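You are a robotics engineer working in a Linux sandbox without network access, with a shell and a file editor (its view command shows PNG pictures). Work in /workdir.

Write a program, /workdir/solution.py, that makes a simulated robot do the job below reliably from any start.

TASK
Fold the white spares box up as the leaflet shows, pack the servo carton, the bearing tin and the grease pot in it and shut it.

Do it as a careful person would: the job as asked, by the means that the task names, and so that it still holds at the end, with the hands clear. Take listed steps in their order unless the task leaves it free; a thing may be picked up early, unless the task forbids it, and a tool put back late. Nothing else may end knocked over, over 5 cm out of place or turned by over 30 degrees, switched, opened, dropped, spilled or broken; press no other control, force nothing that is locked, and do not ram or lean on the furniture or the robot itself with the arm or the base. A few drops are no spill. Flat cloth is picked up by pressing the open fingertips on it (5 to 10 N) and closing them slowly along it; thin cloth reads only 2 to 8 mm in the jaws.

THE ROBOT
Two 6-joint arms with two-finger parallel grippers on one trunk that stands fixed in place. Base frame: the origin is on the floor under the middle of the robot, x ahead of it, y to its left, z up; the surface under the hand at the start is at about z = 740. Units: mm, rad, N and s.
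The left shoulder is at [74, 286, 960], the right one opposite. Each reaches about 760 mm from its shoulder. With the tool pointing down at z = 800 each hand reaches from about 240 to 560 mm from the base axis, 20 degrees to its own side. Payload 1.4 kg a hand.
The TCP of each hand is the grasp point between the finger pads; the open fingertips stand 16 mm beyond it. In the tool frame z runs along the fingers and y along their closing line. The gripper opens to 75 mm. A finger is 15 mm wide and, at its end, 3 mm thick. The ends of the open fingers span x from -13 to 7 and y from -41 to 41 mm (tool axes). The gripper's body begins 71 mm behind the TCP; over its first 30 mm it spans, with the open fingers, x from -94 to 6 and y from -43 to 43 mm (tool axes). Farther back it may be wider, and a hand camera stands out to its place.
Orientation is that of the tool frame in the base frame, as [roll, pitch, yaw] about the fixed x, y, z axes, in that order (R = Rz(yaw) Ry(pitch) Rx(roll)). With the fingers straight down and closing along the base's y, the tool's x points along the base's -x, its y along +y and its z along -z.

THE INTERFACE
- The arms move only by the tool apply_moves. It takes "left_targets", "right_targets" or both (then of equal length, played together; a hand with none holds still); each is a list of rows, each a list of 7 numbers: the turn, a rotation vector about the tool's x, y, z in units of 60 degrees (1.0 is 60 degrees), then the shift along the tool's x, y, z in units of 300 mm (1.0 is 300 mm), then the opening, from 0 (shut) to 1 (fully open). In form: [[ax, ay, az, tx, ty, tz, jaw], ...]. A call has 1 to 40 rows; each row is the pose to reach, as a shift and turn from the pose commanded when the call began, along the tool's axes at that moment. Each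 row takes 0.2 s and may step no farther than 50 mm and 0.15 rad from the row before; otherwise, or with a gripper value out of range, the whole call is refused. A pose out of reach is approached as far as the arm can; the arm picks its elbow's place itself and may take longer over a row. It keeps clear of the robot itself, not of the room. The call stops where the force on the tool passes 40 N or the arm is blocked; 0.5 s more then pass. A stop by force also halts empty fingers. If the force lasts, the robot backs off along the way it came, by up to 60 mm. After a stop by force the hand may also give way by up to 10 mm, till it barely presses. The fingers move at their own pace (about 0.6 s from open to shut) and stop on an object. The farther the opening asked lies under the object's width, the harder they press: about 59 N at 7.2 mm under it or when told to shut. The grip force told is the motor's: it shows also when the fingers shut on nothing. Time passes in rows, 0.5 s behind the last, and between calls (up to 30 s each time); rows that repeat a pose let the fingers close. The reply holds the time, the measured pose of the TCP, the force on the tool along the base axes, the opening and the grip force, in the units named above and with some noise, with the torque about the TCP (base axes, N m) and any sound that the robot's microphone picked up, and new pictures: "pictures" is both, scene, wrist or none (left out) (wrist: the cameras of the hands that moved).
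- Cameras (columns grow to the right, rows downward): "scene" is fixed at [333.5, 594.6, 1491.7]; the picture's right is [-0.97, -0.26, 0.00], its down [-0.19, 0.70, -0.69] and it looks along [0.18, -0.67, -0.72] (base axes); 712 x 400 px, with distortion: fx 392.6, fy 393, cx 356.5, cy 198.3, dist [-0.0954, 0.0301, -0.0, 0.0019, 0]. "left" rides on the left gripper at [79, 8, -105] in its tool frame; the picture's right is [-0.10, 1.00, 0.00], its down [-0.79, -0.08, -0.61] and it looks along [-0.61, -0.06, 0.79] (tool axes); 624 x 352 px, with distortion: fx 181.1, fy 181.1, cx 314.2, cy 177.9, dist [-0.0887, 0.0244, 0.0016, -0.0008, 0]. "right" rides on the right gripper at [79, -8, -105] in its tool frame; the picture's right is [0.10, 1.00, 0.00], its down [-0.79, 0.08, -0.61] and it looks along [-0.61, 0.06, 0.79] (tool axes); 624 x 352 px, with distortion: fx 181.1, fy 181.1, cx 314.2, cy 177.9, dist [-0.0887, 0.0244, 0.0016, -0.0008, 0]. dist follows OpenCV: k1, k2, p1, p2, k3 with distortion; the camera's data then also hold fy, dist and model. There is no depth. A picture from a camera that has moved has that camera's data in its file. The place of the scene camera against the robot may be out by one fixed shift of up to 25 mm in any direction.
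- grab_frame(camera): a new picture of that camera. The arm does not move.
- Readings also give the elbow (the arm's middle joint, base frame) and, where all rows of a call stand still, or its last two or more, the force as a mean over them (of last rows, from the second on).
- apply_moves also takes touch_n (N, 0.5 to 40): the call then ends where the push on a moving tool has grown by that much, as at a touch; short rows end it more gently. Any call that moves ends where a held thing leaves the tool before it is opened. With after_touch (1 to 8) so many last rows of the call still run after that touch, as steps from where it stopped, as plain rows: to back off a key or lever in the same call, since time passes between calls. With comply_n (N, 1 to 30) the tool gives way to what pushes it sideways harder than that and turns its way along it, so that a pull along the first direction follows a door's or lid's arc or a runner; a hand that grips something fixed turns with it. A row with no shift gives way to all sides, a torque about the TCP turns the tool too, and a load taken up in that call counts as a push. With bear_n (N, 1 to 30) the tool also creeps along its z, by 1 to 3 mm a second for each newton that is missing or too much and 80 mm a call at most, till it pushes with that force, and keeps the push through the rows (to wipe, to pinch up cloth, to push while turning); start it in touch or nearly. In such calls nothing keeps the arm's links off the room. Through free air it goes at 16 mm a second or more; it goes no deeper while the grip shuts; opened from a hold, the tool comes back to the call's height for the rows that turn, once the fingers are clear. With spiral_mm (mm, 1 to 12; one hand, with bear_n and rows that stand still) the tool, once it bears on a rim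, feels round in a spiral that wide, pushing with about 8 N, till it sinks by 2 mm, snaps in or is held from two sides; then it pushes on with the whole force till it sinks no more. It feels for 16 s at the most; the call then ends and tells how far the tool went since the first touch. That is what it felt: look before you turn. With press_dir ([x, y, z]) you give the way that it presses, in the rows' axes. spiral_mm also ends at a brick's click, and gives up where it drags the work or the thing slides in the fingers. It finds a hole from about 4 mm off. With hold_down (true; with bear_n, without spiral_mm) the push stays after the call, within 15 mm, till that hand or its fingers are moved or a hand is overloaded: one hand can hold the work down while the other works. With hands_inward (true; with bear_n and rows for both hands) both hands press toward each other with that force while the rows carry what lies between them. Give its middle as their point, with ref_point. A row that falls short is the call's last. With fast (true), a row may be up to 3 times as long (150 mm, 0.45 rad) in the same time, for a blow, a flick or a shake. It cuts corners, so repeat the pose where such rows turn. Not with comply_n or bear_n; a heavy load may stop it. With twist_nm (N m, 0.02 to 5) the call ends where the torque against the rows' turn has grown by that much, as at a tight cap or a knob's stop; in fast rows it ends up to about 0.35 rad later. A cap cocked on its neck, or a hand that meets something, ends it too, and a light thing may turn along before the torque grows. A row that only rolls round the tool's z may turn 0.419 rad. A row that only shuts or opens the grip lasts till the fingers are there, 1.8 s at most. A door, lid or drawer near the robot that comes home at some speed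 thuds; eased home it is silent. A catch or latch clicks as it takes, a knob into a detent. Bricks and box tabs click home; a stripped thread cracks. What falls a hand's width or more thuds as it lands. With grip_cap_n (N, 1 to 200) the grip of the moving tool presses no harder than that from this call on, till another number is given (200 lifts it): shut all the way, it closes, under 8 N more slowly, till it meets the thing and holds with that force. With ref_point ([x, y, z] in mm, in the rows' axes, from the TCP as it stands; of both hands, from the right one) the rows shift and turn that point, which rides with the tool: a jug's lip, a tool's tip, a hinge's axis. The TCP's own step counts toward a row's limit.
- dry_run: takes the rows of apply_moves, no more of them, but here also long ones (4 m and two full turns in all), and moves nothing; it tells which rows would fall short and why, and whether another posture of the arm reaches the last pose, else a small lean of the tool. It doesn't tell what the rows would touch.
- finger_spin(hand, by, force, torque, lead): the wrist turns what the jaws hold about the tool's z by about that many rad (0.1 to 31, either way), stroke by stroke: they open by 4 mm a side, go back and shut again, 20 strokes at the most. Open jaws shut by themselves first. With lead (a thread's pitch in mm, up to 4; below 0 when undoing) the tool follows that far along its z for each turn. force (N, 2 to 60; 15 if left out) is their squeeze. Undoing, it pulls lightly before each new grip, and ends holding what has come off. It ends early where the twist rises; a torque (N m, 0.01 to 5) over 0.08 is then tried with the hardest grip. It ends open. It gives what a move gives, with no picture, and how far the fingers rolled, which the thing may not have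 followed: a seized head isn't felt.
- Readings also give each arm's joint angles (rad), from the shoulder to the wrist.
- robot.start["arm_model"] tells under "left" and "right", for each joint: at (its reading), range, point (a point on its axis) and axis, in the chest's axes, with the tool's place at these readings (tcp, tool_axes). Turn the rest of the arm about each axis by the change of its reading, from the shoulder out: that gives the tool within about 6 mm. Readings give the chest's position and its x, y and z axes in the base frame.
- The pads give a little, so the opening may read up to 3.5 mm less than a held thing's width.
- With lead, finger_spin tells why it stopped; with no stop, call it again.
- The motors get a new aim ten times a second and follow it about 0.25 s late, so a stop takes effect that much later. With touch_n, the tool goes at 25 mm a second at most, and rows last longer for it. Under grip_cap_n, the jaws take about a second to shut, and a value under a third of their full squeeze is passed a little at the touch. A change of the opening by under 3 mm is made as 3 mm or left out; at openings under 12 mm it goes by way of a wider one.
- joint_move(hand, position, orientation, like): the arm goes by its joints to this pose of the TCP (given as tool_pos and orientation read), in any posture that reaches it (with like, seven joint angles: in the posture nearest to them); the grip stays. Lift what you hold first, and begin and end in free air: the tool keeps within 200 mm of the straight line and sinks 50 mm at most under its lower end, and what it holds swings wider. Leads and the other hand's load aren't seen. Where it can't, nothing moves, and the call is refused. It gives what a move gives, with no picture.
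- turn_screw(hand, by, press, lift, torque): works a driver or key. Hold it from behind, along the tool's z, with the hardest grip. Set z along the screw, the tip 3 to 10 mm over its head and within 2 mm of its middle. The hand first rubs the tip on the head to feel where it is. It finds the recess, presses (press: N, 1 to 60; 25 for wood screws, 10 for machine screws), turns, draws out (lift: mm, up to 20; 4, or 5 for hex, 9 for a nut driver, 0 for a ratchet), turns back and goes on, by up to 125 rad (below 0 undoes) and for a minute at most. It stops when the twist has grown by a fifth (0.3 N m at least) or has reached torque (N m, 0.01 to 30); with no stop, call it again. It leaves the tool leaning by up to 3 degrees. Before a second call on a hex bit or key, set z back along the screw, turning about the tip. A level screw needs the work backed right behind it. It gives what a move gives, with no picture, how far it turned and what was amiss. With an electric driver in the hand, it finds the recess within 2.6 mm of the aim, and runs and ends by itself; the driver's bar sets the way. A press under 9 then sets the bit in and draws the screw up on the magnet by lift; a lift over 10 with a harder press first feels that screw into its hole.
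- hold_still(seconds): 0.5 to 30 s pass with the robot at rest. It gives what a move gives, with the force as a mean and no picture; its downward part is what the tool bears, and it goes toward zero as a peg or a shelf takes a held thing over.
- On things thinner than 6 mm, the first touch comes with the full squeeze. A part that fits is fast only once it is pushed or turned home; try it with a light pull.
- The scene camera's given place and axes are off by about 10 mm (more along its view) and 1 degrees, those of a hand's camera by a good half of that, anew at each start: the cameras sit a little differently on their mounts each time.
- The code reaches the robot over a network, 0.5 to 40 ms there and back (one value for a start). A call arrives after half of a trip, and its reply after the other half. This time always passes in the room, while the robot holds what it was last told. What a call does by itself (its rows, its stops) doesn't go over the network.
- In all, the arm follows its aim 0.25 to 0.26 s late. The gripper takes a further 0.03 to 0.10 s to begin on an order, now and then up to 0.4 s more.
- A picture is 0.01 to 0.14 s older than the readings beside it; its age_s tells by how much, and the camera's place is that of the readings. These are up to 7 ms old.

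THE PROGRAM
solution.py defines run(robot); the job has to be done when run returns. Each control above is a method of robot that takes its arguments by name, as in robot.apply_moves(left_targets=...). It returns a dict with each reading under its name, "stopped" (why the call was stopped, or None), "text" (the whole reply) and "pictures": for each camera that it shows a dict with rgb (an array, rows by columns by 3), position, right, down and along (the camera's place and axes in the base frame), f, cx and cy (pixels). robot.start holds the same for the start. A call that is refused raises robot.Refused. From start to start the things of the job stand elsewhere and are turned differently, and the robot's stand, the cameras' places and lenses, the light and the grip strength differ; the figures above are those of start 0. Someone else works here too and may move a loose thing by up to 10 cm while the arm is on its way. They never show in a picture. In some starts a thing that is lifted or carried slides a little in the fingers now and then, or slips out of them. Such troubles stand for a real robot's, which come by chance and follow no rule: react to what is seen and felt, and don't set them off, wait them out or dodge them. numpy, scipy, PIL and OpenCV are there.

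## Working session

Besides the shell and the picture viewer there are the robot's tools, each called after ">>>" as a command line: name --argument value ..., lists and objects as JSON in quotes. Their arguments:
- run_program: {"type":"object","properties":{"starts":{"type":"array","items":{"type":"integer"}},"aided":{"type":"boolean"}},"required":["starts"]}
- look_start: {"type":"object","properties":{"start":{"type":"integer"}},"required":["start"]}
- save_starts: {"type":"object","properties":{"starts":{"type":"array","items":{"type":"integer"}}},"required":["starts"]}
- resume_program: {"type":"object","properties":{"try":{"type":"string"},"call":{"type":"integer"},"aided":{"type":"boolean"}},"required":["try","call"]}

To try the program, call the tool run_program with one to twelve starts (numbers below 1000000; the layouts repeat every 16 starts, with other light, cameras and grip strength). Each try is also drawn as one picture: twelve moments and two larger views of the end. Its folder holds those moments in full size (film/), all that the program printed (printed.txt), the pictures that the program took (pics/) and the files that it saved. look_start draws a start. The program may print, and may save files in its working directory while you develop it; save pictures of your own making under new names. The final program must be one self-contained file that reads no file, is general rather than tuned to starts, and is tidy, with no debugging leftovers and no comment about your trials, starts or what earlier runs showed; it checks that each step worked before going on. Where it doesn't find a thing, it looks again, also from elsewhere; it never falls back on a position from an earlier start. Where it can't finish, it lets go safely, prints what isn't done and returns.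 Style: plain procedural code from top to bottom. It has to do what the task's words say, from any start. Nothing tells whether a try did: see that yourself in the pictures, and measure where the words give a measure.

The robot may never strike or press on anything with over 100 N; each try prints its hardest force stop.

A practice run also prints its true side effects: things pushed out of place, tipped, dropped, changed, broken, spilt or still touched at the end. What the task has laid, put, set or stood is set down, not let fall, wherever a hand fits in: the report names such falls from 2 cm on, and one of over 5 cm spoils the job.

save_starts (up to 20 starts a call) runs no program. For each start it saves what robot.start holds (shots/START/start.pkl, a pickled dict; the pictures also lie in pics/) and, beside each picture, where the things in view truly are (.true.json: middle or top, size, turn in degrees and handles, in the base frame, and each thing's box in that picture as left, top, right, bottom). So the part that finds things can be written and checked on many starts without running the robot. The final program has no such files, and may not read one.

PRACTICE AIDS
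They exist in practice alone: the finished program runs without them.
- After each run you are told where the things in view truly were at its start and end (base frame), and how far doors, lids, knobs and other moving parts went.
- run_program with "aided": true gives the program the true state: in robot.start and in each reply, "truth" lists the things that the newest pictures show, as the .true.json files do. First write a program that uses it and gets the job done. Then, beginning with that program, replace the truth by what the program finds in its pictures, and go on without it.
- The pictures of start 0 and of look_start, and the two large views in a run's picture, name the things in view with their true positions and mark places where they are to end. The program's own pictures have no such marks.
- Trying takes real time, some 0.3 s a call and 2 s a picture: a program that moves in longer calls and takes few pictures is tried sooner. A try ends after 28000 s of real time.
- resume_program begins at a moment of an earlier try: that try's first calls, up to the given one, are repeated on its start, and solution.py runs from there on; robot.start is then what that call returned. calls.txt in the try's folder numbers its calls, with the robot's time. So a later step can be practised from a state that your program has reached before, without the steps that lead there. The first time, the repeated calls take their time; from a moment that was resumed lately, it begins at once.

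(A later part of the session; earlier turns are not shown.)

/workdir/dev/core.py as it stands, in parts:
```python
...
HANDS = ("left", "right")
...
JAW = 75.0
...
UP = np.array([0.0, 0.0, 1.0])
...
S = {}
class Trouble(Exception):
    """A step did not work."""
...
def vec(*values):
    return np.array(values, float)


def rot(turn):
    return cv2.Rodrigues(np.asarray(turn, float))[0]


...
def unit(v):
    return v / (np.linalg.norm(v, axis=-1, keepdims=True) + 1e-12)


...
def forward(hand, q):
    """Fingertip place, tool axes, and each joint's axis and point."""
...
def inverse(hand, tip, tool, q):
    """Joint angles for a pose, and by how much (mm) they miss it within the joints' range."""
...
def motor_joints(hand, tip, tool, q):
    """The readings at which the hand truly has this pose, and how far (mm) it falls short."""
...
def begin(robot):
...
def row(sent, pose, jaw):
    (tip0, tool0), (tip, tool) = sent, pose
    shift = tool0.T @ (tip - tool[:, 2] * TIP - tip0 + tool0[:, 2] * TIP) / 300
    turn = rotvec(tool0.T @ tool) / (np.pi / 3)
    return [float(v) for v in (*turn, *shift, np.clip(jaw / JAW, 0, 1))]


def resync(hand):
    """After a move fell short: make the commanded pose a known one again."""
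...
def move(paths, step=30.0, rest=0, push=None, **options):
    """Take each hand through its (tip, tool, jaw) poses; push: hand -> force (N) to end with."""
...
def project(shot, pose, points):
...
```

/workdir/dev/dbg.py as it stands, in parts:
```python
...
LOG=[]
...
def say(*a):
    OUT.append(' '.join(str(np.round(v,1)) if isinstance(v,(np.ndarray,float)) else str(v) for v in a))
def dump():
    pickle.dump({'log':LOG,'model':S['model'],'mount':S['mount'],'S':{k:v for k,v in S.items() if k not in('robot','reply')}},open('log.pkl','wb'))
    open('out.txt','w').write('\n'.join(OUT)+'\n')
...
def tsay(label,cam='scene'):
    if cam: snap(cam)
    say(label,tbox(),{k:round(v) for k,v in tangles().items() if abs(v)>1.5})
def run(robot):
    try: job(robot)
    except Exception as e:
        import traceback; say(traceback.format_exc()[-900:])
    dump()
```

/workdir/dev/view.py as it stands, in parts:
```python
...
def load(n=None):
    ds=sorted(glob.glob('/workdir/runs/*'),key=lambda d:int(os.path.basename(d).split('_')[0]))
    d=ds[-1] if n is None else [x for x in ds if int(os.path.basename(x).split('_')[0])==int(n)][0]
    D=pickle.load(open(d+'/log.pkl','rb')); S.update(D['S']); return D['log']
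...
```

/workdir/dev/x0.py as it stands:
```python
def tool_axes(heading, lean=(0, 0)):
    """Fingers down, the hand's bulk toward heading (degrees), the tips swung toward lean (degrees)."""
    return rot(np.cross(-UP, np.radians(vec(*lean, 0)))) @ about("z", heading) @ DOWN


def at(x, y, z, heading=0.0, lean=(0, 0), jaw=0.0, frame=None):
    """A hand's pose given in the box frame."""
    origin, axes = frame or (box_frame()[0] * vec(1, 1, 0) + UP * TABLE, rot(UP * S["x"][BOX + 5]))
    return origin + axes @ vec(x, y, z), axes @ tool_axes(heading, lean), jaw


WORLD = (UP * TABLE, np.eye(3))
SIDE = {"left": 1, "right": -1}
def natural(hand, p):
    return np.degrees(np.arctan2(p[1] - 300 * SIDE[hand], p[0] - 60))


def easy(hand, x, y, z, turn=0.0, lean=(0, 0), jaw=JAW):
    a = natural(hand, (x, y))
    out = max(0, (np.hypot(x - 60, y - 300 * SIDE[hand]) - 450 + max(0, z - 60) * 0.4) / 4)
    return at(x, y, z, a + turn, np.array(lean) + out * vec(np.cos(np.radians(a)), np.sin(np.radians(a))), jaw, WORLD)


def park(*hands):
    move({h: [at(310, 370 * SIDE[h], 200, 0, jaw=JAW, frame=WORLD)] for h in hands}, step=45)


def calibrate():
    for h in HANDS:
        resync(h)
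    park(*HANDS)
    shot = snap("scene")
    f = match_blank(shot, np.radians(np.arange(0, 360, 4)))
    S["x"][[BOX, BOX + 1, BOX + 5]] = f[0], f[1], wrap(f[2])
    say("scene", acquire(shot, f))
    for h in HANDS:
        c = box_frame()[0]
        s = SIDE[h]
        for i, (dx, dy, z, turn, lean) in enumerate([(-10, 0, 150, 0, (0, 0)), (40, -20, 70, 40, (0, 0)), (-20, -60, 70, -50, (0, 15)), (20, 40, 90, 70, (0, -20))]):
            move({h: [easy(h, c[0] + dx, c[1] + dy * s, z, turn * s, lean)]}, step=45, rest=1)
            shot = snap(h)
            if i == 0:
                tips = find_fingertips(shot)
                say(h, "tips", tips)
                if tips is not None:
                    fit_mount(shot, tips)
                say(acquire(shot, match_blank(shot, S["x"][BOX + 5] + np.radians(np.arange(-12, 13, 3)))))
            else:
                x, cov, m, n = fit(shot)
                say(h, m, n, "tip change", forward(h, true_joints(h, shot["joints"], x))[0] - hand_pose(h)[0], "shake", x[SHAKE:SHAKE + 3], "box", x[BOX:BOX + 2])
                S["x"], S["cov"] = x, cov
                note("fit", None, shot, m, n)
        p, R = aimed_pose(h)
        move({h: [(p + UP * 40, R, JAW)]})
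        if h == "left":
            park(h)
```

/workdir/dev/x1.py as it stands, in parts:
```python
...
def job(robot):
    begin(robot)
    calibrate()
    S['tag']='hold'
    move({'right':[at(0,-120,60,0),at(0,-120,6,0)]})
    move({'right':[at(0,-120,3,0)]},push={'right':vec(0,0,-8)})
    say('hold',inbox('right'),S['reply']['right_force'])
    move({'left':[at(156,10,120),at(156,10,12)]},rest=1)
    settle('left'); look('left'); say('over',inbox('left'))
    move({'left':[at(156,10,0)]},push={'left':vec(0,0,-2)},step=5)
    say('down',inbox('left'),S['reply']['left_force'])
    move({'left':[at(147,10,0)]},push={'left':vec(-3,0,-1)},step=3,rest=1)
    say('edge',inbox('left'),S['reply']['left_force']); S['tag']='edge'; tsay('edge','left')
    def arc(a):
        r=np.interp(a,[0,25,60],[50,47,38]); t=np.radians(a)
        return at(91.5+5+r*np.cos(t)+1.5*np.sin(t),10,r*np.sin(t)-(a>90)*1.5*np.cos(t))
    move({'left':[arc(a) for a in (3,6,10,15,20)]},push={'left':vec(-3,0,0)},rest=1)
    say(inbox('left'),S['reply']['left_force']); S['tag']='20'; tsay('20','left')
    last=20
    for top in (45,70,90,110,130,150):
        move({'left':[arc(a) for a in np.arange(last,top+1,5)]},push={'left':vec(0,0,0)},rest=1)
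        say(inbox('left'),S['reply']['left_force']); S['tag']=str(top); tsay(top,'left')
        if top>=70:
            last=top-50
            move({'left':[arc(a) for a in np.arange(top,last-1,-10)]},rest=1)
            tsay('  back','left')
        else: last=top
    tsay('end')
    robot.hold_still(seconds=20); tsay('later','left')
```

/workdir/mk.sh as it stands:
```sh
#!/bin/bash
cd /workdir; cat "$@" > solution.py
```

```bash
cd /workdir; cat $(ls -d runs/* | tail -1)/out.txt; python3 dev/view.py -
```

```text
scene True
left tips [[267.1 163. ]
 [372.7 154.5]]
True
left 134 185 tip change [-4.6 -4.5 -0. ] shake [-0.8 -0.5  0. ] box [279.5 179.8]
left 93 151 tip change [ 4.1  0.8 -1.1] shake [ 0.9  0.1 -1.4] box [281.3 182.6]
left 134 196 tip change [1.4 0.  0.3] shake [ 0.1  0.1 -0.2] box [282.6 181.8]
right tips [[270.3 153.5]
 [364.5 161.2]]
True
right 154 175 tip change [-2.  -0.8  1.3] shake [-0.6 -0.1  0.4] box [282.6 181.7]
right 125 161 tip change [ 1.5  0.4 -2.9] shake [ 0.9 -0.3 -1.8] box [282.9 181.9]
Traceback (most recent call last):
  File "solution.py", line 745, in run
    try: job(robot)
         ~~~^^^^^^^
  File "solution.py", line 690, in job
    calibrate()
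    ~~~~~~~~~^^
  File "solution.py", line 669, in calibrate
    move({h: [easy(h, c[0] + dx, c[1] + dy * s, z, turn * s, lean)]}, step=45, rest=1)
    ~~~~^^^^^^^^^^^^^^^^^^^^^^^^^^^^^^^^^^^^^^^^^^^^^^^^^^^^^^^^^^^^^^^^^^^^^^^^^^^^^^
  File "solution.py", line 281, in move
    steps[hand] = plan(hand, poses[hand], [force0 + f * (force - force0) for f in shares])
                  ~~~~^^^^^^^^^^^^^^^^^^^^^^^^^^^^^^^^^^^^^^^^^^^^^^^^^^^^^^^^^^^^^^^^^^^^
  File "solution.py", line 230, in plan
    raise Trouble("the %s hand does not reach %s" % (hand, np.round(tip)))
<run_path>.Trouble: the right hand does not reach [301. 147. 829.]

0 s None (178, 277) | 1 l None (161, 226) | 2 l None (134, 185) | 3 l None (93, 151) | 4 l None (134, 196) | 5 r None (169, 194) | 6 r None (154, 175) | 7 r None (125, 161)
```

```bash
cd /workdir; python3 dev/view.py - 1:7 o; python3 - <<'E'
import re
p='/workdir/dev/x0.py'; s=open(p).read()
a=s.index('def easy'); b=s.index('def park')
s=s[:a]+'''def within_reach(hand, pose):
    """The pose, leaned outward as little as the arm needs to get there."""
    tip, tool, jaw = pose
    out = unit((tip - S["model"][hand]["points"][0]) * vec(1, 1, 0))
    start = vec(S["model"][hand]["at"][0], 0.8, 1.3, 0.9, 1.57, 0)
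    start[0] = np.arctan2(out[1], out[0]) * S["model"][hand]["axes"][0][2]
    for lean in range(0, 60, 3):
        leaned = rot(np.cross(-UP, out) * np.radians(lean)) @ tool
        q, miss = motor_joints(hand, tip, leaned, start)
        if miss < 1 and q[3] < S["model"][hand]["range"][3, 1] - 0.03:
            return tip, leaned, jaw
    raise Trouble("the %s hand does not reach %s" % (hand, np.round(tip)))


def easy(hand, x, y, z, turn=0.0, lean=(0, 0), jaw=JAW):
    return within_reach(hand, at(x, y, z, natural(hand, (x, y)) + turn, lean, jaw, WORLD))


'''+s[b:]
s=s.replace("move({h: [(p + UP * 40, R, JAW)]})","move({h: [within_reach(h, (p + UP * 40, R, JAW))]})")
open(p,'w').write(s)
p='/workdir/dev/x1.py'; s=open(p).read()
s=s.replace("[at(0,-120,60,0),at(0,-120,6,0)]","[within_reach('right',at(0,-120,60,0)),at(0,-120,6,0)]").replace("[at(156,10,120),","[within_reach('left',at(156,10,120)),")
open(p,'w').write(s)
p='/workdir/dev/dbg.py'; s=open(p).read()
s=s.replace("say(traceback.format_exc()[-900:])","say('EXC',repr(e),[(f.name,f.lineno) for f in traceback.extract_tb(e.__traceback__)])")
open(p,'w').write(s)
E
cat > o.sh <<'E'
#!/bin/bash
cd /workdir; for d in $(ls -d runs/* | tail -${1:-1}); do echo "== $d"; tail -n ${2:-200} $d/out.txt; done
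E
chmod +x o.sh; ./mk.sh dev/core.py dev/x0.py dev/x1.py dev/dbg.py
```

```text
(no output)
```

View /workdir/pics/a.png

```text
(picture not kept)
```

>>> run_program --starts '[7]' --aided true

```text
start 7: the program ran to its end; ended at 43 s after 26 calls; force stops 0; side effects: spares box front is still touched; picture: runs/006_start7/film.png
truly, at the start (base frame, mm): white spares box middle [290.0, 185.0, 741.0], turned -12.0 degrees; servo carton middle [476.0, -71.0, 750.0], turned 76.0 degrees; white spares box inside top [291.0, 187.0, 743.0], turned -12.0 degrees; bearing tin middle [482.0, -259.0, 749.0], turned 123.0 degrees; grease pot middle [361.0, -94.0, 750.0], turned -64.0 degrees; white spares box right side middle [405.0, 160.0, 741.0], turned to 0.0 degrees (shut 90.0, open 0.0); white spares box right back ear middle [425.0, 258.0, 741.0], turned to 0.0 degrees (shut 90.0, open 0.0); white spares box back wall middle [311.0, 283.0, 741.0], turned to -0.0 degrees (shut 90.0, open 0.0); white spares box right front ear middle [384.0, 63.0, 741.0], turned to -0.0 degrees (shut 90.0, open 0.0); white spares box front wall middle [269.0, 88.0, 741.0], turned to -0.0 degrees (shut 90.0, open 0.0); white spares box wall top middle [263.0, 59.0, 741.0], turned to -0.0 degrees (shut 90.0, open 0.0); white spares box left side middle [176.0, 210.0, 741.0], turned to -0.0 degrees (shut 90.0, open 0.0); white spares box inner wall middle [257.0, 32.0, 741.0], turned to -0.0 degrees (shut 90.0, open 0.0); white spares box right lid wing middle [436.0, 356.0, 741.0], turned to 0.0 degrees (shut 90.0, open 0.0); white spares box lid middle [331.0, 375.0, 741.0], turned to 0.0 degrees (shut 90.0, open 0.0); white spares box left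 back ear middle [197.0, 307.0, 741.0], turned to 0.0 degrees (shut 90.0, open 0.0)
truly, at the end (base frame, mm): white spares box middle [290.0, 185.0, 742.0], turned -12.0 degrees; servo carton middle [476.0, -71.0, 750.0], turned 76.0 degrees; white spares box inside top [291.0, 187.0, 743.0], turned -12.0 degrees; bearing tin middle [482.0, -259.0, 749.0], turned 123.0 degrees; grease pot middle [361.0, -94.0, 750.0], turned -64.0 degrees; white spares box wall top middle [263.0, 59.0, 741.0], turned to 0.3 degrees (shut 90.0, open 0.0); white spares box front wall middle [269.0, 88.0, 741.0], turned to -0.0 degrees (shut 90.0, open 0.0); white spares box inner wall middle [257.0, 32.0, 742.0], turned to -0.0 degrees (shut 90.0, open 0.0); white spares box right front ear middle [384.0, 63.0, 742.0], turned to 0.0 degrees (shut 90.0, open 0.0); white spares box left front ear middle [155.0, 112.0, 742.0], turned to 0.0 degrees (shut 90.0, open 0.0); white spares box right side middle [405.0, 160.0, 742.0], turned to 0.0 degrees (shut 90.0, open 0.0); white spares box left side middle [176.0, 210.0, 742.0], turned to -0.0 degrees (shut 90.0, open 0.0); white spares box lid middle [331.0, 375.0, 741.0], turned to 0.0 degrees (shut 90.0, open 0.0); white spares box back wall middle [311.0, 283.0, 741.0], turned to 0.0 degrees (shut 90.0, open 0.0); white spares box left lid wing middle [228.0, 400.0, 741.0], turned to 0.0 degrees (shut 90.0, open 0.0); white spares box lid flap middle [350.0, 463.0, 741.0], turned to 0.0 degrees (shut 90.0, open 0.0)
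truly, parts that move: white spares box right side turns from 90 (shut) to 0 (open) degrees: 0 at the start, 0 to 0 on the way, 0 at the end; white spares box right back ear turns from 90 (shut) to 0 (open) degrees: 0 at the start, 0 to 0 on the way, 0 at the end; white spares box back wall turns from 90 (shut) to 0 (open) degrees: -0 at the start, -0 to -0 on the way, 0 at the end; white spares box right front ear turns from 90 (shut) to 0 (open) degrees: -0 at the start, -0 to -0 on the way, 0 at the end; white spares box front wall turns from 90 (shut) to 0 (open) degrees: -0 at the start, -0 to -0 on the way, -0 at the end; white spares box wall top turns from 90 (shut) to 0 (open) degrees: -0 at the start, -0 to 0.3 on the way, 0.3 at the end; white spares box left side turns from 90 (shut) to 0 (open) degrees: -0 at the start, -0 to -0 on the way, -0 at the end; white spares box inner wall turns from 90 (shut) to 0 (open) degrees: -0 at the start, -0 to -0 on the way, -0 at the end
```

```bash
cd /workdir; ./o.sh 1 32
```

```text
== runs/006_start7
scene True
left tips [[267.1 163. ]
 [372.6 154.5]]
True
left 131 183 tip change [-4.  -6.5 -0.3] shake [-0.7 -0.5 -0. ] box [280.5 178.4]
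left 93 152 tip change [ 3.   2.2 -0.6] shake [ 1.   0.2 -1.4] box [280.6 182. ]
left 135 196 tip change [1.9 0.2 0.2] shake [-0.   0.3 -0.2] box [282.5 181. ]
right tips [[270.3 153.5]
 [364.5 161.2]]
True
right 146 180 tip change [-1.4  1.   0. ] shake [-1.  -0.3  0.3] box [283.7 183.2]
right 112 169 tip change [ 1.5 -3.  -1.5] shake [ 1.7 -1.  -1. ] box [282.7 181.7]
right 134 161 tip change [ 0.1  1.3 -0.4] shake [-0.9  0.9 -0.2] box [282.9 181.6]
EXC Trouble("a move ended early: row 3 (row 3: the arm would meet the robot's body; short by 7.0 mm and 0.017 rad)") [('run', 757), ('job', 705), ('move', 294)]
```

```bash
cd /workdir; sed -n 705p solution.py; python3 - <<'E'
import sys; sys.path.insert(0,'dev')
from view import *
L=load()
for e in L[-4:]:
    r=e['reply']; print(e['kind'],e['text'],r['left_tool_pos'],r['left_joint angles'],r['right_tool_pos'],r['right_joint angles'],r['right_force'])
print(L[-1]['x'][:36].reshape(-1,6)*1000)
E
```

```text
    move({'right':[at(0,-120,3,0)]},push={'right':vec(0,0,-8)})Traceback (most recent call last):
  File "<stdin>", line 5, in <module>
KeyError: 'reply'
```

```bash
cd /workdir; python3 - <<'E'
import sys; sys.path.insert(0,'dev')
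from view import *
from scipy.optimize import least_squares
# beam corners picked in the scene pictures
obs={'top front':[(8,(441,339)),(9,(490,337)),(10,(451,335)),(15,(463,299)),(7,(372,338)),(3,(432,366))],
     'bottom front':[(8,(438,356)),(9,(487,357)),(10,(448,354)),(15,(460,322)),(7,(374,359)),(3,(431,389))]}
for k,o in obs.items():
    P=[(pickle.load(open(f'shots/{i}/start.pkl','rb'))['pictures']['scene'],uv) for i,uv in o]
    f=lambda X:np.concatenate([project(p,(p['position'],np.array([p['right'],p['down'],p['along']]).T),X)-uv for p,uv in P])
    s=least_squares(f,[150,400,900.]); print(k,s.x,s.fun)
L=load()
for e in L[-3:]:
    r=e['reply']; print(e['kind'],e['text'],r['right_tool_pos'],r['right_joint angles'],r['right_force'],e['sent']['right'][0])
print(L[-1]['x'][:36].reshape(-1,6)*1000)
E
```

```text
top front [167.5 410.9 810.7] [  6.8  13.7 -10.    4.5   9.5  -3.3  -5.9  -5.1   2.4 -13.    1.3   2.1]
bottom front [163.4 412.6 760.8] [  7.8  15.5  -9.8   6.7   9.4  -5.2  -5.   -4.9   1.4 -16.4   1.2   2.4]
move [] [298.5, 153.6, 888.6] [1.052, 0.965, 0.0, 0.759, 1.257, 1.71, 1.206] [0.5, -0.2, -0.8] [303.  155.5 881.6]
move [] [261.5, 79.7, 767.1] [0.981, 0.838, 0.0, 1.515, 0.737, 1.548, 1.155] [-1.1, -1.3, 0.9] [260.3  76.5 744.2]
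move ["right hand out of reach, approached as far as the arm can: row 3 (row 3: the arm would meet the robot's body; short by 7.0 mm and 0.017 rad)"] [261.5, 78.3, 763.4] [0.979, 0.841, 0.0, 1.524, 0.724, 1.552, 1.152] [0.4, 0.3, 7.0] [257.6  62.7 720.3]
[[   -8.7   -15.9    19.6    11.2   -32.5     4.3]
 [    0.     -3.4     1.7   -11.2     7.     -0. ]
 [-5675.4 -4572.2  7710.8    -0.5    12.1    -4.6]
 [   -7.4    -0.3    23.8    34.2    21.9    21.1]
 [    0.     -3.4    -4.7   -12.7    -3.4     0. ]
 [ 2396.  -2719.2 -7352.3    -2.1     4.1     4. ]]
```

```bash
cd /workdir
sed -i "s/at(0,-120,60,0)),at(0,-120,6,0)/at(0,-120,60,50)),at(0,-120,6,50)/; s/at(0,-120,3,0)/at(0,-120,3,50)/" dev/x1.py; ./mk.sh dev/core.py dev/x0.py dev/x1.py dev/dbg.py
```

```text
(no output)
```

>>> run_program --starts '[7]' --aided true

```text
start 7: the program ran to its end; ended at 46 s after 27 calls; force stops 0; side effects: spares box front is still touched; picture: runs/007_start7/film.png
truly, at the start (base frame, mm): white spares box middle [290.0, 185.0, 741.0], turned -12.0 degrees; servo carton middle [476.0, -71.0, 750.0], turned 76.0 degrees; white spares box inside top [291.0, 187.0, 743.0], turned -12.0 degrees; bearing tin middle [482.0, -259.0, 749.0], turned 123.0 degrees; grease pot middle [361.0, -94.0, 750.0], turned -64.0 degrees; white spares box right side middle [405.0, 160.0, 741.0], turned to 0.0 degrees (shut 90.0, open 0.0); white spares box right back ear middle [425.0, 258.0, 741.0], turned to 0.0 degrees (shut 90.0, open 0.0); white spares box back wall middle [311.0, 283.0, 741.0], turned to -0.0 degrees (shut 90.0, open 0.0); white spares box right front ear middle [384.0, 63.0, 741.0], turned to -0.0 degrees (shut 90.0, open 0.0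); white spares box front wall middle [269.0, 88.0, 741.0], turned to -0.0 degrees (shut 90.0, open 0.0); white spares box wall top middle [263.0, 59.0, 741.0], turned to -0.0 degrees (shut 90.0, open 0.0); white spares box left side middle [176.0, 210.0, 741.0], turned to -0.0 degrees (shut 90.0, open 0.0); white spares box inner wall middle [257.0, 32.0, 741.0], turned to -0.0 degrees (shut 90.0, open 0.0); white spares box right lid wing middle [436.0, 356.0, 741.0], turned to 0.0 degrees (shut 90.0, open 0.0); white spares box lid middle [331.0, 375.0, 741.0], turned to 0.0 degrees (shut 90.0, open 0.0); white spares box left back ear middle [197.0, 307.0, 741.0], turned to 0.0 degrees (shut 90.0, open 0.0)
truly, at the end (base frame, mm): white spares box middle [290.0, 185.0, 741.0], turned -12.0 degrees; servo carton middle [476.0, -71.0, 750.0], turned 76.0 degrees; white spares box inside top [291.0, 187.0, 743.0], turned -12.0 degrees; grease pot middle [361.0, -94.0, 750.0], turned -64.0 degrees; white spares box wall top middle [263.0, 59.0, 741.0], turned to 0.3 degrees (shut 90.0, open 0.0); white spares box front wall middle [269.0, 88.0, 741.0], turned to -0.1 degrees (shut 90.0, open 0.0); white spares box inner wall middle [257.0, 32.0, 742.0], turned to -0.0 degrees (shut 90.0, open 0.0); white spares box right side middle [405.0, 160.0, 741.0], turned to 0.0 degrees (shut 90.0, open 0.0); white spares box right front ear middle [384.0, 63.0, 741.0], turned to 0.0 degrees (shut 90.0, open 0.0); white spares box left front ear middle [155.0, 112.0, 741.0], turned to 0.0 degrees (shut 90.0, open 0.0); white spares box right back ear middle [425.0, 258.0, 741.0], turned to -0.0 degrees (shut 90.0, open 0.0); white spares box left side middle [176.0, 210.0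, 741.0], turned to 0.0 degrees (shut 90.0, open 0.0); white spares box back wall middle [311.0, 283.0, 741.0], turned to -0.0 degrees (shut 90.0, open 0.0); white spares box right lid wing middle [436.0, 356.0, 741.0], turned to 0.0 degrees (shut 90.0, open 0.0); white spares box left back ear middle [197.0, 307.0, 741.0], turned to -0.0 degrees (shut 90.0, open 0.0); white spares box lid middle [331.0, 375.0, 741.0], turned to 0.0 degrees (shut 90.0, open 0.0)
truly, parts that move: white spares box right side turns from 90 (shut) to 0 (open) degrees: 0 at the start, 0 to 0 on the way, 0 at the end; white spares box right back ear turns from 90 (shut) to 0 (open) degrees: 0 at the start, 0 to 0 on the way, -0 at the end; white spares box back wall turns from 90 (shut) to 0 (open) degrees: -0 at the start, -0 to -0 on the way, -0 at the end; white spares box right front ear turns from 90 (shut) to 0 (open) degrees: -0 at the start, -0 to -0 on the way, 0 at the end; white spares box front wall turns from 90 (shut) to 0 (open) degrees: -0 at the start, -0.1 to -0 on the way, -0.1 at the end; white spares box wall top turns from 90 (shut) to 0 (open) degrees: -0 at the start, -0 to 0.3 on the way, 0.3 at the end; white spares box left side turns from 90 (shut) to 0 (open) degrees: -0 at the start, -0 to -0 on the way, 0 at the end; white spares box inner wall turns from 90 (shut) to 0 (open) degrees: -0 at the start, -0 to -0 on the way, -0 at the end
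```

```bash
cd /workdir; ./o.sh | tail -n +14
```

```text
right 135 162 tip change [-0.3  0.6 -0.8] shake [-1.   0.9 -0.4] box [283.1 182.2]
hold [  -1.9 -120.7    1.6] [0.4, 0.2, 10.6]
EXC Trouble('a move ended early: row 11 (row 11: the arm would meet the other arm; short by 4.0 mm and 0.0 rad)') [('run', 757), ('job', 707), ('move', 294)]
```

```bash
cd /workdir; python3 - <<'E'
p='/workdir/dev/dbg.py'; s=open(p).read()
a=s.index('def run(robot)')
s=s[:a]+'''CK={}
class Counted:
    def __init__(s,r,n): s.r=r; s.n=n; s.Refused=r.Refused; s.start=r.start
    def __getattr__(s,k):
        f=getattr(s.r,k)
        def g(**kw):
            s.n+=1
            return f(**kw)
        return g
def checkpoint(name):
    CK[name]=(S['robot'].n,copy.deepcopy({k:({a:b for a,b in v.items() if a!='pictures'} if k=='reply' else v) for k,v in S.items() if k!='robot'}))
    say('CK',name,S['robot'].n)
def run(robot):
    try:
        if 'RESUME' in globals():
            import base64
            n,st=pickle.loads(base64.b64decode(RESUME)); S.update(st); S['robot']=Counted(robot,n)
            globals()[ENTRY]()
        else: job(Counted(robot,0))
    except Exception as e:
        import traceback; say('EXC',repr(e),[(f.name,f.lineno) for f in traceback.extract_tb(e.__traceback__)])
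        try: S['tag']='exc'; tsay('at exc')
        except Exception: pass
    dump()
'''
s=s.replace("{'log':LOG,","{'ck':CK,'log':LOG,")
open(p,'w').write(s)
p='/workdir/dev/x1.py'; s=open(p).read()
s=s.replace("    S['tag']='hold'\n","    checkpoint('cal')\n    rest()\ndef rest():\n    S['tag']='hold'\n")
s=s.replace("at(0,-120,60,50)),at(0,-120,6,50)","at(0,-160,60,60,(5,20))),at(0,-160,6,60,(5,20))").replace("at(0,-120,3,50)","at(0,-160,3,60,(5,20))")
s=s.replace("at(156,10,120)","at(156,20,60)").replace(",10,",",20,").replace("(3,6,20,15,20)","(3,6,10,15,20)")
open(p,'w').write(s)
E
cat > rs.py <<'E'
#!/usr/bin/env python3
# rs.py RUN CKNAME ENTRY : append the checkpoint to solution.py; prints try and call for resume_program
import sys,glob,pickle,base64,os
d=[x for x in glob.glob('/workdir/runs/*') if int(os.path.basename(x).split('_')[0])==int(sys.argv[1])][0]
ck=pickle.load(open(d+'/log.pkl','rb'))['ck'][sys.argv[2]]
open('/workdir/solution.py','a').write('\nRESUME=%r\nENTRY=%r\n'%(base64.b64encode(pickle.dumps(ck)),sys.argv[3]))
print('try',os.path.basename(d),'call',ck[0])
E
chmod +x rs.py; ./mk.sh dev/core.py dev/x0.py dev/x1.py dev/dbg.py
```

```text
(no output)
```

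>>> run_program --starts '[7]' --aided true

```text
start 7: the program ran to its end; ended at 44 s after 27 calls; force stops 0; side effects: spares box inner is still touched; picture: runs/008_start7/film.png
truly, at the start (base frame, mm): white spares box middle [290.0, 185.0, 741.0], turned -12.0 degrees; servo carton middle [476.0, -71.0, 750.0], turned 76.0 degrees; white spares box inside top [291.0, 187.0, 743.0], turned -12.0 degrees; bearing tin middle [482.0, -259.0, 749.0], turned 123.0 degrees; grease pot middle [361.0, -94.0, 750.0], turned -64.0 degrees; white spares box right side middle [405.0, 160.0, 741.0], turned to 0.0 degrees (shut 90.0, open 0.0); white spares box right back ear middle [425.0, 258.0, 741.0], turned to 0.0 degrees (shut 90.0, open 0.0); white spares box back wall middle [311.0, 283.0, 741.0], turned to -0.0 degrees (shut 90.0, open 0.0); white spares box right front ear middle [384.0, 63.0, 741.0], turned to -0.0 degrees (shut 90.0, open 0.0); white spares box front wall middle [269.0, 88.0, 741.0], turned to -0.0 degrees (shut 90.0, open 0.0); white spares box wall top middle [263.0, 59.0, 741.0], turned to -0.0 degrees (shut 90.0, open 0.0); white spares box left side middle [176.0, 210.0, 741.0], turned to -0.0 degrees (shut 90.0, open 0.0); white spares box inner wall middle [257.0, 32.0, 741.0], turned to -0.0 degrees (shut 90.0, open 0.0); white spares box right lid wing middle [436.0, 356.0, 741.0], turned to 0.0 degrees (shut 90.0, open 0.0); white spares box lid middle [331.0, 375.0, 741.0], turned to 0.0 degrees (shut 90.0, open 0.0); white spares box left back ear middle [197.0, 307.0, 741.0], turned to 0.0 degrees (shut 90.0, open 0.0)
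truly, at the end (base frame, mm): white spares box middle [290.0, 185.0, 742.0], turned -12.0 degrees; servo carton middle [476.0, -71.0, 750.0], turned 76.0 degrees; white spares box inside top [291.0, 187.0, 743.0], turned -12.0 degrees; bearing tin middle [482.0, -259.0, 749.0], turned 123.0 degrees; grease pot middle [361.0, -94.0, 750.0], turned -64.0 degrees; white spares box inner wall middle [257.0, 32.0, 741.0], turned to 0.0 degrees (shut 90.0, open 0.0); white spares box wall top middle [263.0, 59.0, 741.0], turned to 0.0 degrees (shut 90.0, open 0.0); white spares box front wall middle [269.0, 88.0, 741.0], turned to -0.0 degrees (shut 90.0, open 0.0); white spares box right front ear middle [384.0, 63.0, 742.0], turned to 0.0 degrees (shut 90.0, open 0.0); white spares box left front ear middle [155.0, 112.0, 742.0], turned to 0.0 degrees (shut 90.0, open 0.0); white spares box right side middle [405.0, 161.0, 742.0], turned to 0.0 degrees (shut 90.0, open 0.0); white spares box left side middle [176.0, 210.0, 742.0], turned to -0.0 degrees (shut 90.0, open 0.0); white spares box lid middle [331.0, 375.0, 741.0], turned to 0.0 degrees (shut 90.0, open 0.0); white spares box back wall middle [311.0, 283.0, 741.0], turned to 0.0 degrees (shut 90.0, open 0.0); white spares box left lid wing middle [228.0, 400.0, 741.0], turned to 0.0 degrees (shut 90.0, open 0.0); white spares box lid flap middle [350.0, 463.0, 741.0], turned to 0.0 degrees (shut 90.0, open 0.0)
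truly, parts that move: white spares box right side turns from 90 (shut) to 0 (open) degrees: 0 at the start, 0 to 0 on the way, 0 at the end; white spares box right back ear turns from 90 (shut) to 0 (open) degrees: 0 at the start, 0 to 0 on the way, 0 at the end; white spares box back wall turns from 90 (shut) to 0 (open) degrees: -0 at the start, -0 to -0 on the way, 0 at the end; white spares box right front ear turns from 90 (shut) to 0 (open) degrees: -0 at the start, -0 to -0 on the way, 0 at the end; white spares box front wall turns from 90 (shut) to 0 (open) degrees: -0 at the start, -0 to -0 on the way, -0 at the end; white spares box wall top turns from 90 (shut) to 0 (open) degrees: -0 at the start, -0 to -0 on the way, 0 at the end; white spares box left side turns from 90 (shut) to 0 (open) degrees: -0 at the start, -0 to -0 on the way, -0 at the end; white spares box inner wall turns from 90 (shut) to 0 (open) degrees: -0 at the start, -0 to -0 on the way, 0 at the end
```

```bash
cd /workdir; ./o.sh | tail -n +15
```

```text
CK cal 23
EXC Trouble("a move ended early: row 3 (row 3: the arm would meet the robot's body; short by 10.0 mm and 0.035 rad)") [('run', 777), ('job', 704), ('rest', 708), ('move', 294)]
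at exc ([290.0, 185.0, 742.0], -12.0, 0) {}
```

```bash
cd /workdir; cat > dev/x2.py <<'E'
def job(robot):
    begin(robot)
    import re
    for h in HANDS: resync(h)
    park(*HANDS)
    rng=np.random.default_rng(0); D=[]
    def probe(h,a,b,jaw):
        poses=[(a[0]+(b-a[0])*f,a[1]) for f in np.linspace(0,1,39)]
        q=S['aim'][h]; Q=[]
        for p,R in poses:
            q,miss=inverse(h,p,R,q)
            if miss>1: break
            Q.append(q)
        if len(Q)<12: return False
        cur=S['sent'][h]
        rows=[row(cur,(np.array([a[0][0],cur[0][1],max(a[0][2],cur[0][2])]),a[1]),jaw)]+[row(cur,p,jaw) for p in poses[:len(Q)]]
        t=robot.dry_run(**{h+'_targets':rows})['text']
        o='right' if h=='left' else 'left'
        D.append((h,np.array(Q),jaw,S['aim'][o].copy(),S['jaw'][o],t))
        return True
    for k,(p,R,j) in enumerate([at(370,-40,110,60,(10,15),0,WORLD),at(370,-60,110,-20,(0,0),75,WORLD),at(380,-40,110,100,(0,25),0,WORLD),at(350,-40,110,0,(0,35),75,WORLD),at(380,-70,110,130,(0,0),0,WORLD)]):
        move({'right':[within_reach('right',(p,R,j))]},rest=3)
        n=0
        while n<60:
            a=rng.uniform(30,150); d=vec(np.cos(np.radians(a)),np.sin(np.radians(a)),0)
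            z=rng.uniform(-50,70)
            R2=tool_axes(rng.uniform(-150,60),(rng.uniform(-10,30),rng.uniform(-45,15)))
            end=p+vec(rng.uniform(-50,90),0,z)
            if probe('left',(end+d*260,R2),end+d*30,float(rng.choice([0,75]))): n+=1
    park('right')
    for h in HANDS:
        n=0
        while n<35:
            R2=tool_axes(rng.uniform(-110,110),(rng.uniform(-20,40),rng.uniform(-35,35)))
            y=rng.uniform(0,330)*SIDE[h]; z=rng.uniform(740,900)
            if probe(h,(vec(380,y,z),R2),vec(170,y,z),float(rng.choice([0,75]))): n+=1
    S['D']=D
E
./mk.sh dev/core.py dev/x0.py dev/x2.py dev/dbg.py
```

```text
(no output)
```

>>> run_program --starts '[14]' --aided true

```text
start 14: the program ran to its end; ended at 62 s after 379 calls; force stops 0; side effects: none; picture: runs/009_start14/film.png
truly, at the start (base frame, mm): white spares box middle [424.0, 61.0, 741.0], turned 8.0 degrees; servo carton middle [335.0, -195.0, 750.0], turned 60.0 degrees; white spares box inside top [424.0, 63.0, 743.0], turned 8.0 degrees; bearing tin middle [350.0, -319.0, 749.0], turned 143.0 degrees; grease pot middle [445.0, -208.0, 750.0], turned 8.0 degrees; white spares box left side middle [308.0, 45.0, 741.0], turned to 0.0 degrees (shut 90.0, open 0.0); white spares box left back ear middle [295.0, 143.0, 741.0], turned to 0.0 degrees (shut 90.0, open 0.0); white spares box left front ear middle [322.0, -54.0, 741.0], turned to -0.0 degrees (shut 90.0, open 0.0); white spares box back wall middle [410.0, 160.0, 741.0], turned to -0.0 degrees (shut 90.0, open 0.0); white spares box left lid wing middle [291.0, 242.0, 741.0], turned to 0.0 degrees (shut 90.0, open 0.0); white spares box front wall middle [438.0, -38.0, 741.0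], turned to -0.0 degrees (shut 90.0, open 0.0); white spares box wall top middle [442.0, -66.0, 741.0], turned to -0.0 degrees (shut 90.0, open 0.0); white spares box inner wall middle [446.0, -94.0, 741.0], turned to -0.0 degrees (shut 90.0, open 0.0); white spares box lid middle [397.0, 253.0, 741.0], turned to 0.0 degrees (shut 90.0, open 0.0); white spares box right side middle [540.0, 77.0, 741.0], turned to 0.0 degrees (shut 90.0, open 0.0); white spares box right back ear middle [526.0, 176.0, 741.0], turned to 0.0 degrees (shut 90.0, open 0.0)
truly, at the end (base frame, mm): white spares box middle [424.0, 61.0, 741.0], turned 8.0 degrees; servo carton middle [335.0, -195.0, 750.0], turned 60.0 degrees; white spares box inside top [424.0, 63.0, 743.0], turned 8.0 degrees; bearing tin middle [350.0, -319.0, 749.0], turned 143.0 degrees; grease pot middle [445.0, -208.0, 750.0], turned 8.0 degrees; white spares box lid flap middle [385.0, 342.0, 741.0], turned to 0.0 degrees (shut 90.0, open 0.0); white spares box left lid wing middle [291.0, 242.0, 741.0], turned to 0.0 degrees (shut 90.0, open 0.0); white spares box lid middle [397.0, 253.0, 741.0], turned to 0.0 degrees (shut 90.0, open 0.0); white spares box right lid wing middle [502.0, 271.0, 741.0], turned to 0.0 degrees (shut 90.0, open 0.0); white spares box left back ear middle [295.0, 143.0, 741.0], turned to 0.0 degrees (shut 90.0, open 0.0); white spares box back wall middle [410.0, 160.0, 741.0], turned to -0.0 degrees (shut 90.0, open 0.0); white spares box right back ear middle [526.0, 176.0, 741.0], turned to 0.0 degrees (shut 90.0, open 0.0); white spares box inner wall middle [446.0, -94.0, 741.0], turned to -0.0 degrees (shut 90.0, open 0.0); white spares box left front ear middle [322.0, -54.0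, 741.0], turned to -0.0 degrees (shut 90.0, open 0.0); white spares box left side middle [308.0, 45.0, 741.0], turned to 0.0 degrees (shut 90.0, open 0.0); white spares box wall top middle [442.0, -66.0, 741.0], turned to -0.0 degrees (shut 90.0, open 0.0)
truly, parts that move: white spares box left side turns from 90 (shut) to 0 (open) degrees: 0 at the start, 0 to 0 on the way, 0 at the end; white spares box left back ear turns from 90 (shut) to 0 (open) degrees: 0 at the start, 0 to 0 on the way, 0 at the end; white spares box left front ear turns from 90 (shut) to 0 (open) degrees: -0 at the start, -0 to -0 on the way, -0 at the end; white spares box back wall turns from 90 (shut) to 0 (open) degrees: -0 at the start, -0 to -0 on the way, -0 at the end; white spares box left lid wing turns from 90 (shut) to 0 (open) degrees: 0 at the start, 0 to 0 on the way, 0 at the end; white spares box front wall turns from 90 (shut) to 0 (open) degrees: -0 at the start, -0 to -0 on the way, -0 at the end; white spares box wall top turns from 90 (shut) to 0 (open) degrees: -0 at the start, -0 to -0 on the way, -0 at the end; white spares box inner wall turns from 90 (shut) to 0 (open) degrees: -0 at the start, -0 to -0 on the way, -0 at the end
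```

```bash
cd /workdir; ./o.sh; python3 - <<'E'
import sys; sys.path.insert(0,'dev')
from view import *
import re,collections
load()
D=S['D']; print(len(D))
print(collections.Counter(re.sub(r'[\d.]+(, [\d.]+)*','N',d[-1])[:110] for d in D).most_common(8))
for d in D[:4]: print(len(d[1]),d[-1][:250])
E
```

```text
== runs/009_start14

370
[('left hand would fall short: row N (row N: the arm would meet the other arm; short by N mm and N rad; no clear ', 127), ('left hand would fall short: row N (row N: joint N at its end (N is at the shoulder); short by N mm and N rad; ', 92), ('every row is in reach', 61), ("left hand would fall short: row N (row N: the arm would meet the robot's body; short by N mm and N rad; no cle", 43), ("right hand would fall short: row N (row N: the arm would meet the robot's body; short by N mm and N rad; no cl", 26), ("left hand would fall short: row N (row N: the arm would meet the robot's body; short by N mm and N rad; anothe", 12), ('right hand would fall short: row N (row N: joint N at its end (N is at the shoulder); short by N mm and N rad;', 5), ('left hand would fall short: row N (row N: the arm would meet the other arm; short by N mm and N rad; another p', 3)]
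39 every row is in reach
39 left hand would fall short: row 15, 16, 17, 18, 19, 20, 21, 22, 23, 24, 25, 26, 27, 28, 29, 30, 31, 32, 33, 34, 35, 36, 37, 38, 39, 40 (row 15: the arm would meet the other arm; short by 6.0 mm and 0.0 rad; no clear posture reaches the last pose from
39 left hand would fall short: row 2, 3, 4, 5, 6, 7, 8, 9, 10, 11, 12, 13, 14, 15, 16, 17, 18, 19, 20, 21, 22, 23, 24, 25, 26, 27, 28, 29, 30, 31, 32, 33, 34, 35, 36, 37, 38, 39, 40 (row 2: the arm would meet the robot's body; short by 221.0 mm and 0.0 
36 left hand would fall short: row 9, 10, 11, 12, 13, 14, 15, 16, 17, 18, 19, 20, 21, 22, 23, 24, 25, 26, 27, 28, 29, 30, 31, 32, 33, 34, 35, 36, 37 (row 9: the arm would meet the other arm; short by 5.0 mm and 0.0 rad; no clear posture reaches the last
```

```bash
cd /workdir; cat > dev/fitguard.py <<'E'
import sys; sys.path.insert(0,'dev')
from view import *
import re
from scipy.optimize import least_squares
load(9); D=S['D']
names=['tip','finger','fingerback','body','cyl','cam','stick','j5motor','wrist','fore','fore2']
def spheres(h,q,jaw):
    tip,R,ax,P=forward(h,q); out=[]
    T=lambda *v:tip+R@vec(*v)
    for s in(-1,1):
        out+=[(0,T(0,s*(jaw/2+2),-8)),(1,T(-10,s*(jaw/2+4),-35)),(2,T(-10,s*(jaw/2+10),-70)),(2,T(-45,s*(jaw/2+10),-68)),(2,T(-78,s*(jaw/2+10),-75))]
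        out+=[(3,T(x,s*25,-105)) for x in(-12,-76)]
    out+=[(4,T(-44,0,-z)) for z in(125,155,185)]
    out+=[(5,T(86,8*SIDE[h],-131))]+[(6,T(-44+130*f,8*SIDE[h]*f,-165+34*f)) for f in(.4,.6,.8)]
    out+=[(7,P[4]),(8,P[3]),(8,(P[3]+P[4])/2)]
    e=P[2]; u=unit(P[3]-e); n=np.cross(u,ax[2]); 
    out+=[(9,P[3]+(e-P[3])*f+n*60*f*.8) for f in(.15,.3,.45,.6)]
    return np.array([k for k,_ in out]),np.array([p for _,p in out])
SIDE={'left':1,'right':-1}
if __name__=='__main__':
    A=[];B=[]
    for h,Q,jaw,qo,jo,t in D:
        m=re.search(r'\(row (\d+): the arm would meet the (other arm|robot.s body); short by ([\d.]+) mm and ([\d.]+)',t)
        if not m or int(m[1])<4 or float(m[3])>12: continue
        i=int(m[1])-2; st=np.linalg.norm(forward(h,Q[i])[0]-forward(h,Q[i-1])[0])
        q=Q[i]+(Q[i-1]-Q[i])*min(1,float(m[3])/st)
        k,p=spheres(h,q,jaw)
        if m[2]=='other arm':
            k2,p2=spheres('right',qo,jo); A.append((k,k2,np.linalg.norm(p[:,None]-p2,axis=2)))
        else: B.append((k,p))
    r0=np.array([8,18,18,25,32,18,8,35,35,32,30.])+8
    def f(r): return np.r_[[ (d-r[k][:,None]-r[k2]).min() for k,k2,d in A],(r-r0)/5]
    s=least_squares(f,r0,loss='soft_l1',f_scale=4); r=s.x
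    print(len(A),dict(zip(names,r.round().tolist()))); e=s.fun[:len(A)]; print('pct',np.percentile(e,[0,5,25,50,75,95,100]))
    import collections
    C=collections.defaultdict(list)
    for (k,k2,d),x in zip(A,e):
        i,j=np.unravel_index((d-r[k][:,None]-r[k2]).argmin(),d.shape); C[tuple(sorted((names[k[i]],names[k2[j]])))].append(int(x))
    for k,v in C.items(): print(k,v)
    def g(b,full=False):
        out=[]
        for k,p in B:
            dx=np.maximum(p[:,0]-b[0],0); dz=np.maximum(np.maximum(p[:,2]-b[1],b[2]-p[:,2]),0); d=np.hypot(dx,dz)-r[k]; out.append((d.min(),names[k[d.argmin()]]) if full else d.min())
        return out
    s=least_squares(g,[150,870,810],loss='soft_l1',f_scale=3); print(s.x,[(int(a),b) for a,b in g(s.x,True)])
E
python3 dev/fitguard.py
```

```text
129 {'tip': 4.0, 'finger': 20.0, 'fingerback': -6.0, 'body': 14.0, 'cyl': 31.0, 'cam': 15.0, 'stick': 7.0, 'j5motor': 49.0, 'wrist': 53.0, 'fore': 40.0, 'fore2': 38.0}
pct [-26.7 -11.9  -5.2   0.1   5.5  14.7  32.4]
('j5motor', 'j5motor') [0, 0, 3, 12, 1, 10, 13, -1, 2, 1, 10, 6, 4, 9, -11, -7, 5, -7, -9, -8, 1, 4, -4, 3, -4, -4, 4, 0, -4, -13, 4, 7, -1, 9, -11, -6, 4, -2, -13, -4, -5, -3, -8, 0]
('body', 'body') [-1, 0, -9, 0, 0, 4, -5, -5]
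('body', 'j5motor') [-1, 4, -1, 7, 1, 14, -3, -5, -5, 11, -3, -13, -11, 26, 6, 23, 28, 32]
('cam', 'j5motor') [-10, 16, 7, 4, -10]
('j5motor', 'wrist') [-6, 13, 5, 1, 8, -1, 4, 6, 4, 2, -5, -1, 0, -7, 0, -11, -1, -5, -4, 10, -4, -7, -3, 3, -13, 5, -16, -8, 12, 13, -8, -7, 0, -3, 7, 8, -7, -1, 10]
('cam', 'cyl') [0]
('j5motor', 'stick') [-4, 3]
('body', 'finger') [4, 14, -26, 0, 1]
('body', 'cam') [-5]
('finger', 'tip') [-3, 0]
('finger', 'finger') [-8]
('wrist', 'wrist') [8, 1]
('finger', 'j5motor') [27]
[ 173.5  883.2 -386.3] [(-5, 'finger'), (-4, 'cam'), (-14, 'cam'), (10, 'finger'), (-13, 'cyl'), (-20, 'finger'), (45, 'finger'), (-4, 'finger'), (6, 'finger'), (16, 'finger'), (-9, 'finger'), (-12, 'cam'), (-8, 'cam'), (-3, 'cam'), (-5, 'finger'), (8, 'finger'), (5, 'finger'), (-2, 'finger'), (-10, 'cam'), (-6, 'cam'), (-7, 'finger'), (12, 'finger'), (50, 'finger'), (-8, 'finger'), (-1, 'finger'), (14, 'body'), (-9, 'finger'), (-32, 'j5motor'), (15, 'finger'), (49, 'finger'), (1, 'body'), (0, 'finger'), (-10, 'cam'), (-4, 'cam'), (8, 'body'), (-10, 'cam'), (-9, 'finger'), (-11, 'finger'), (4, 'finger'), (7, 'finger'), (23, 'finger'), (5, 'finger'), (1, 'finger'), (2, 'body'), (23, 'finger')]
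```

```bash
cd /workdir
sed -i "s/,60,(5,20))/,110,(-5,20))/g" dev/x1.py; ./mk.sh dev/core.py dev/x0.py dev/x1.py dev/dbg.py; ./rs.py 8 cal rest
```

```text
try 008_start7 call 23
```

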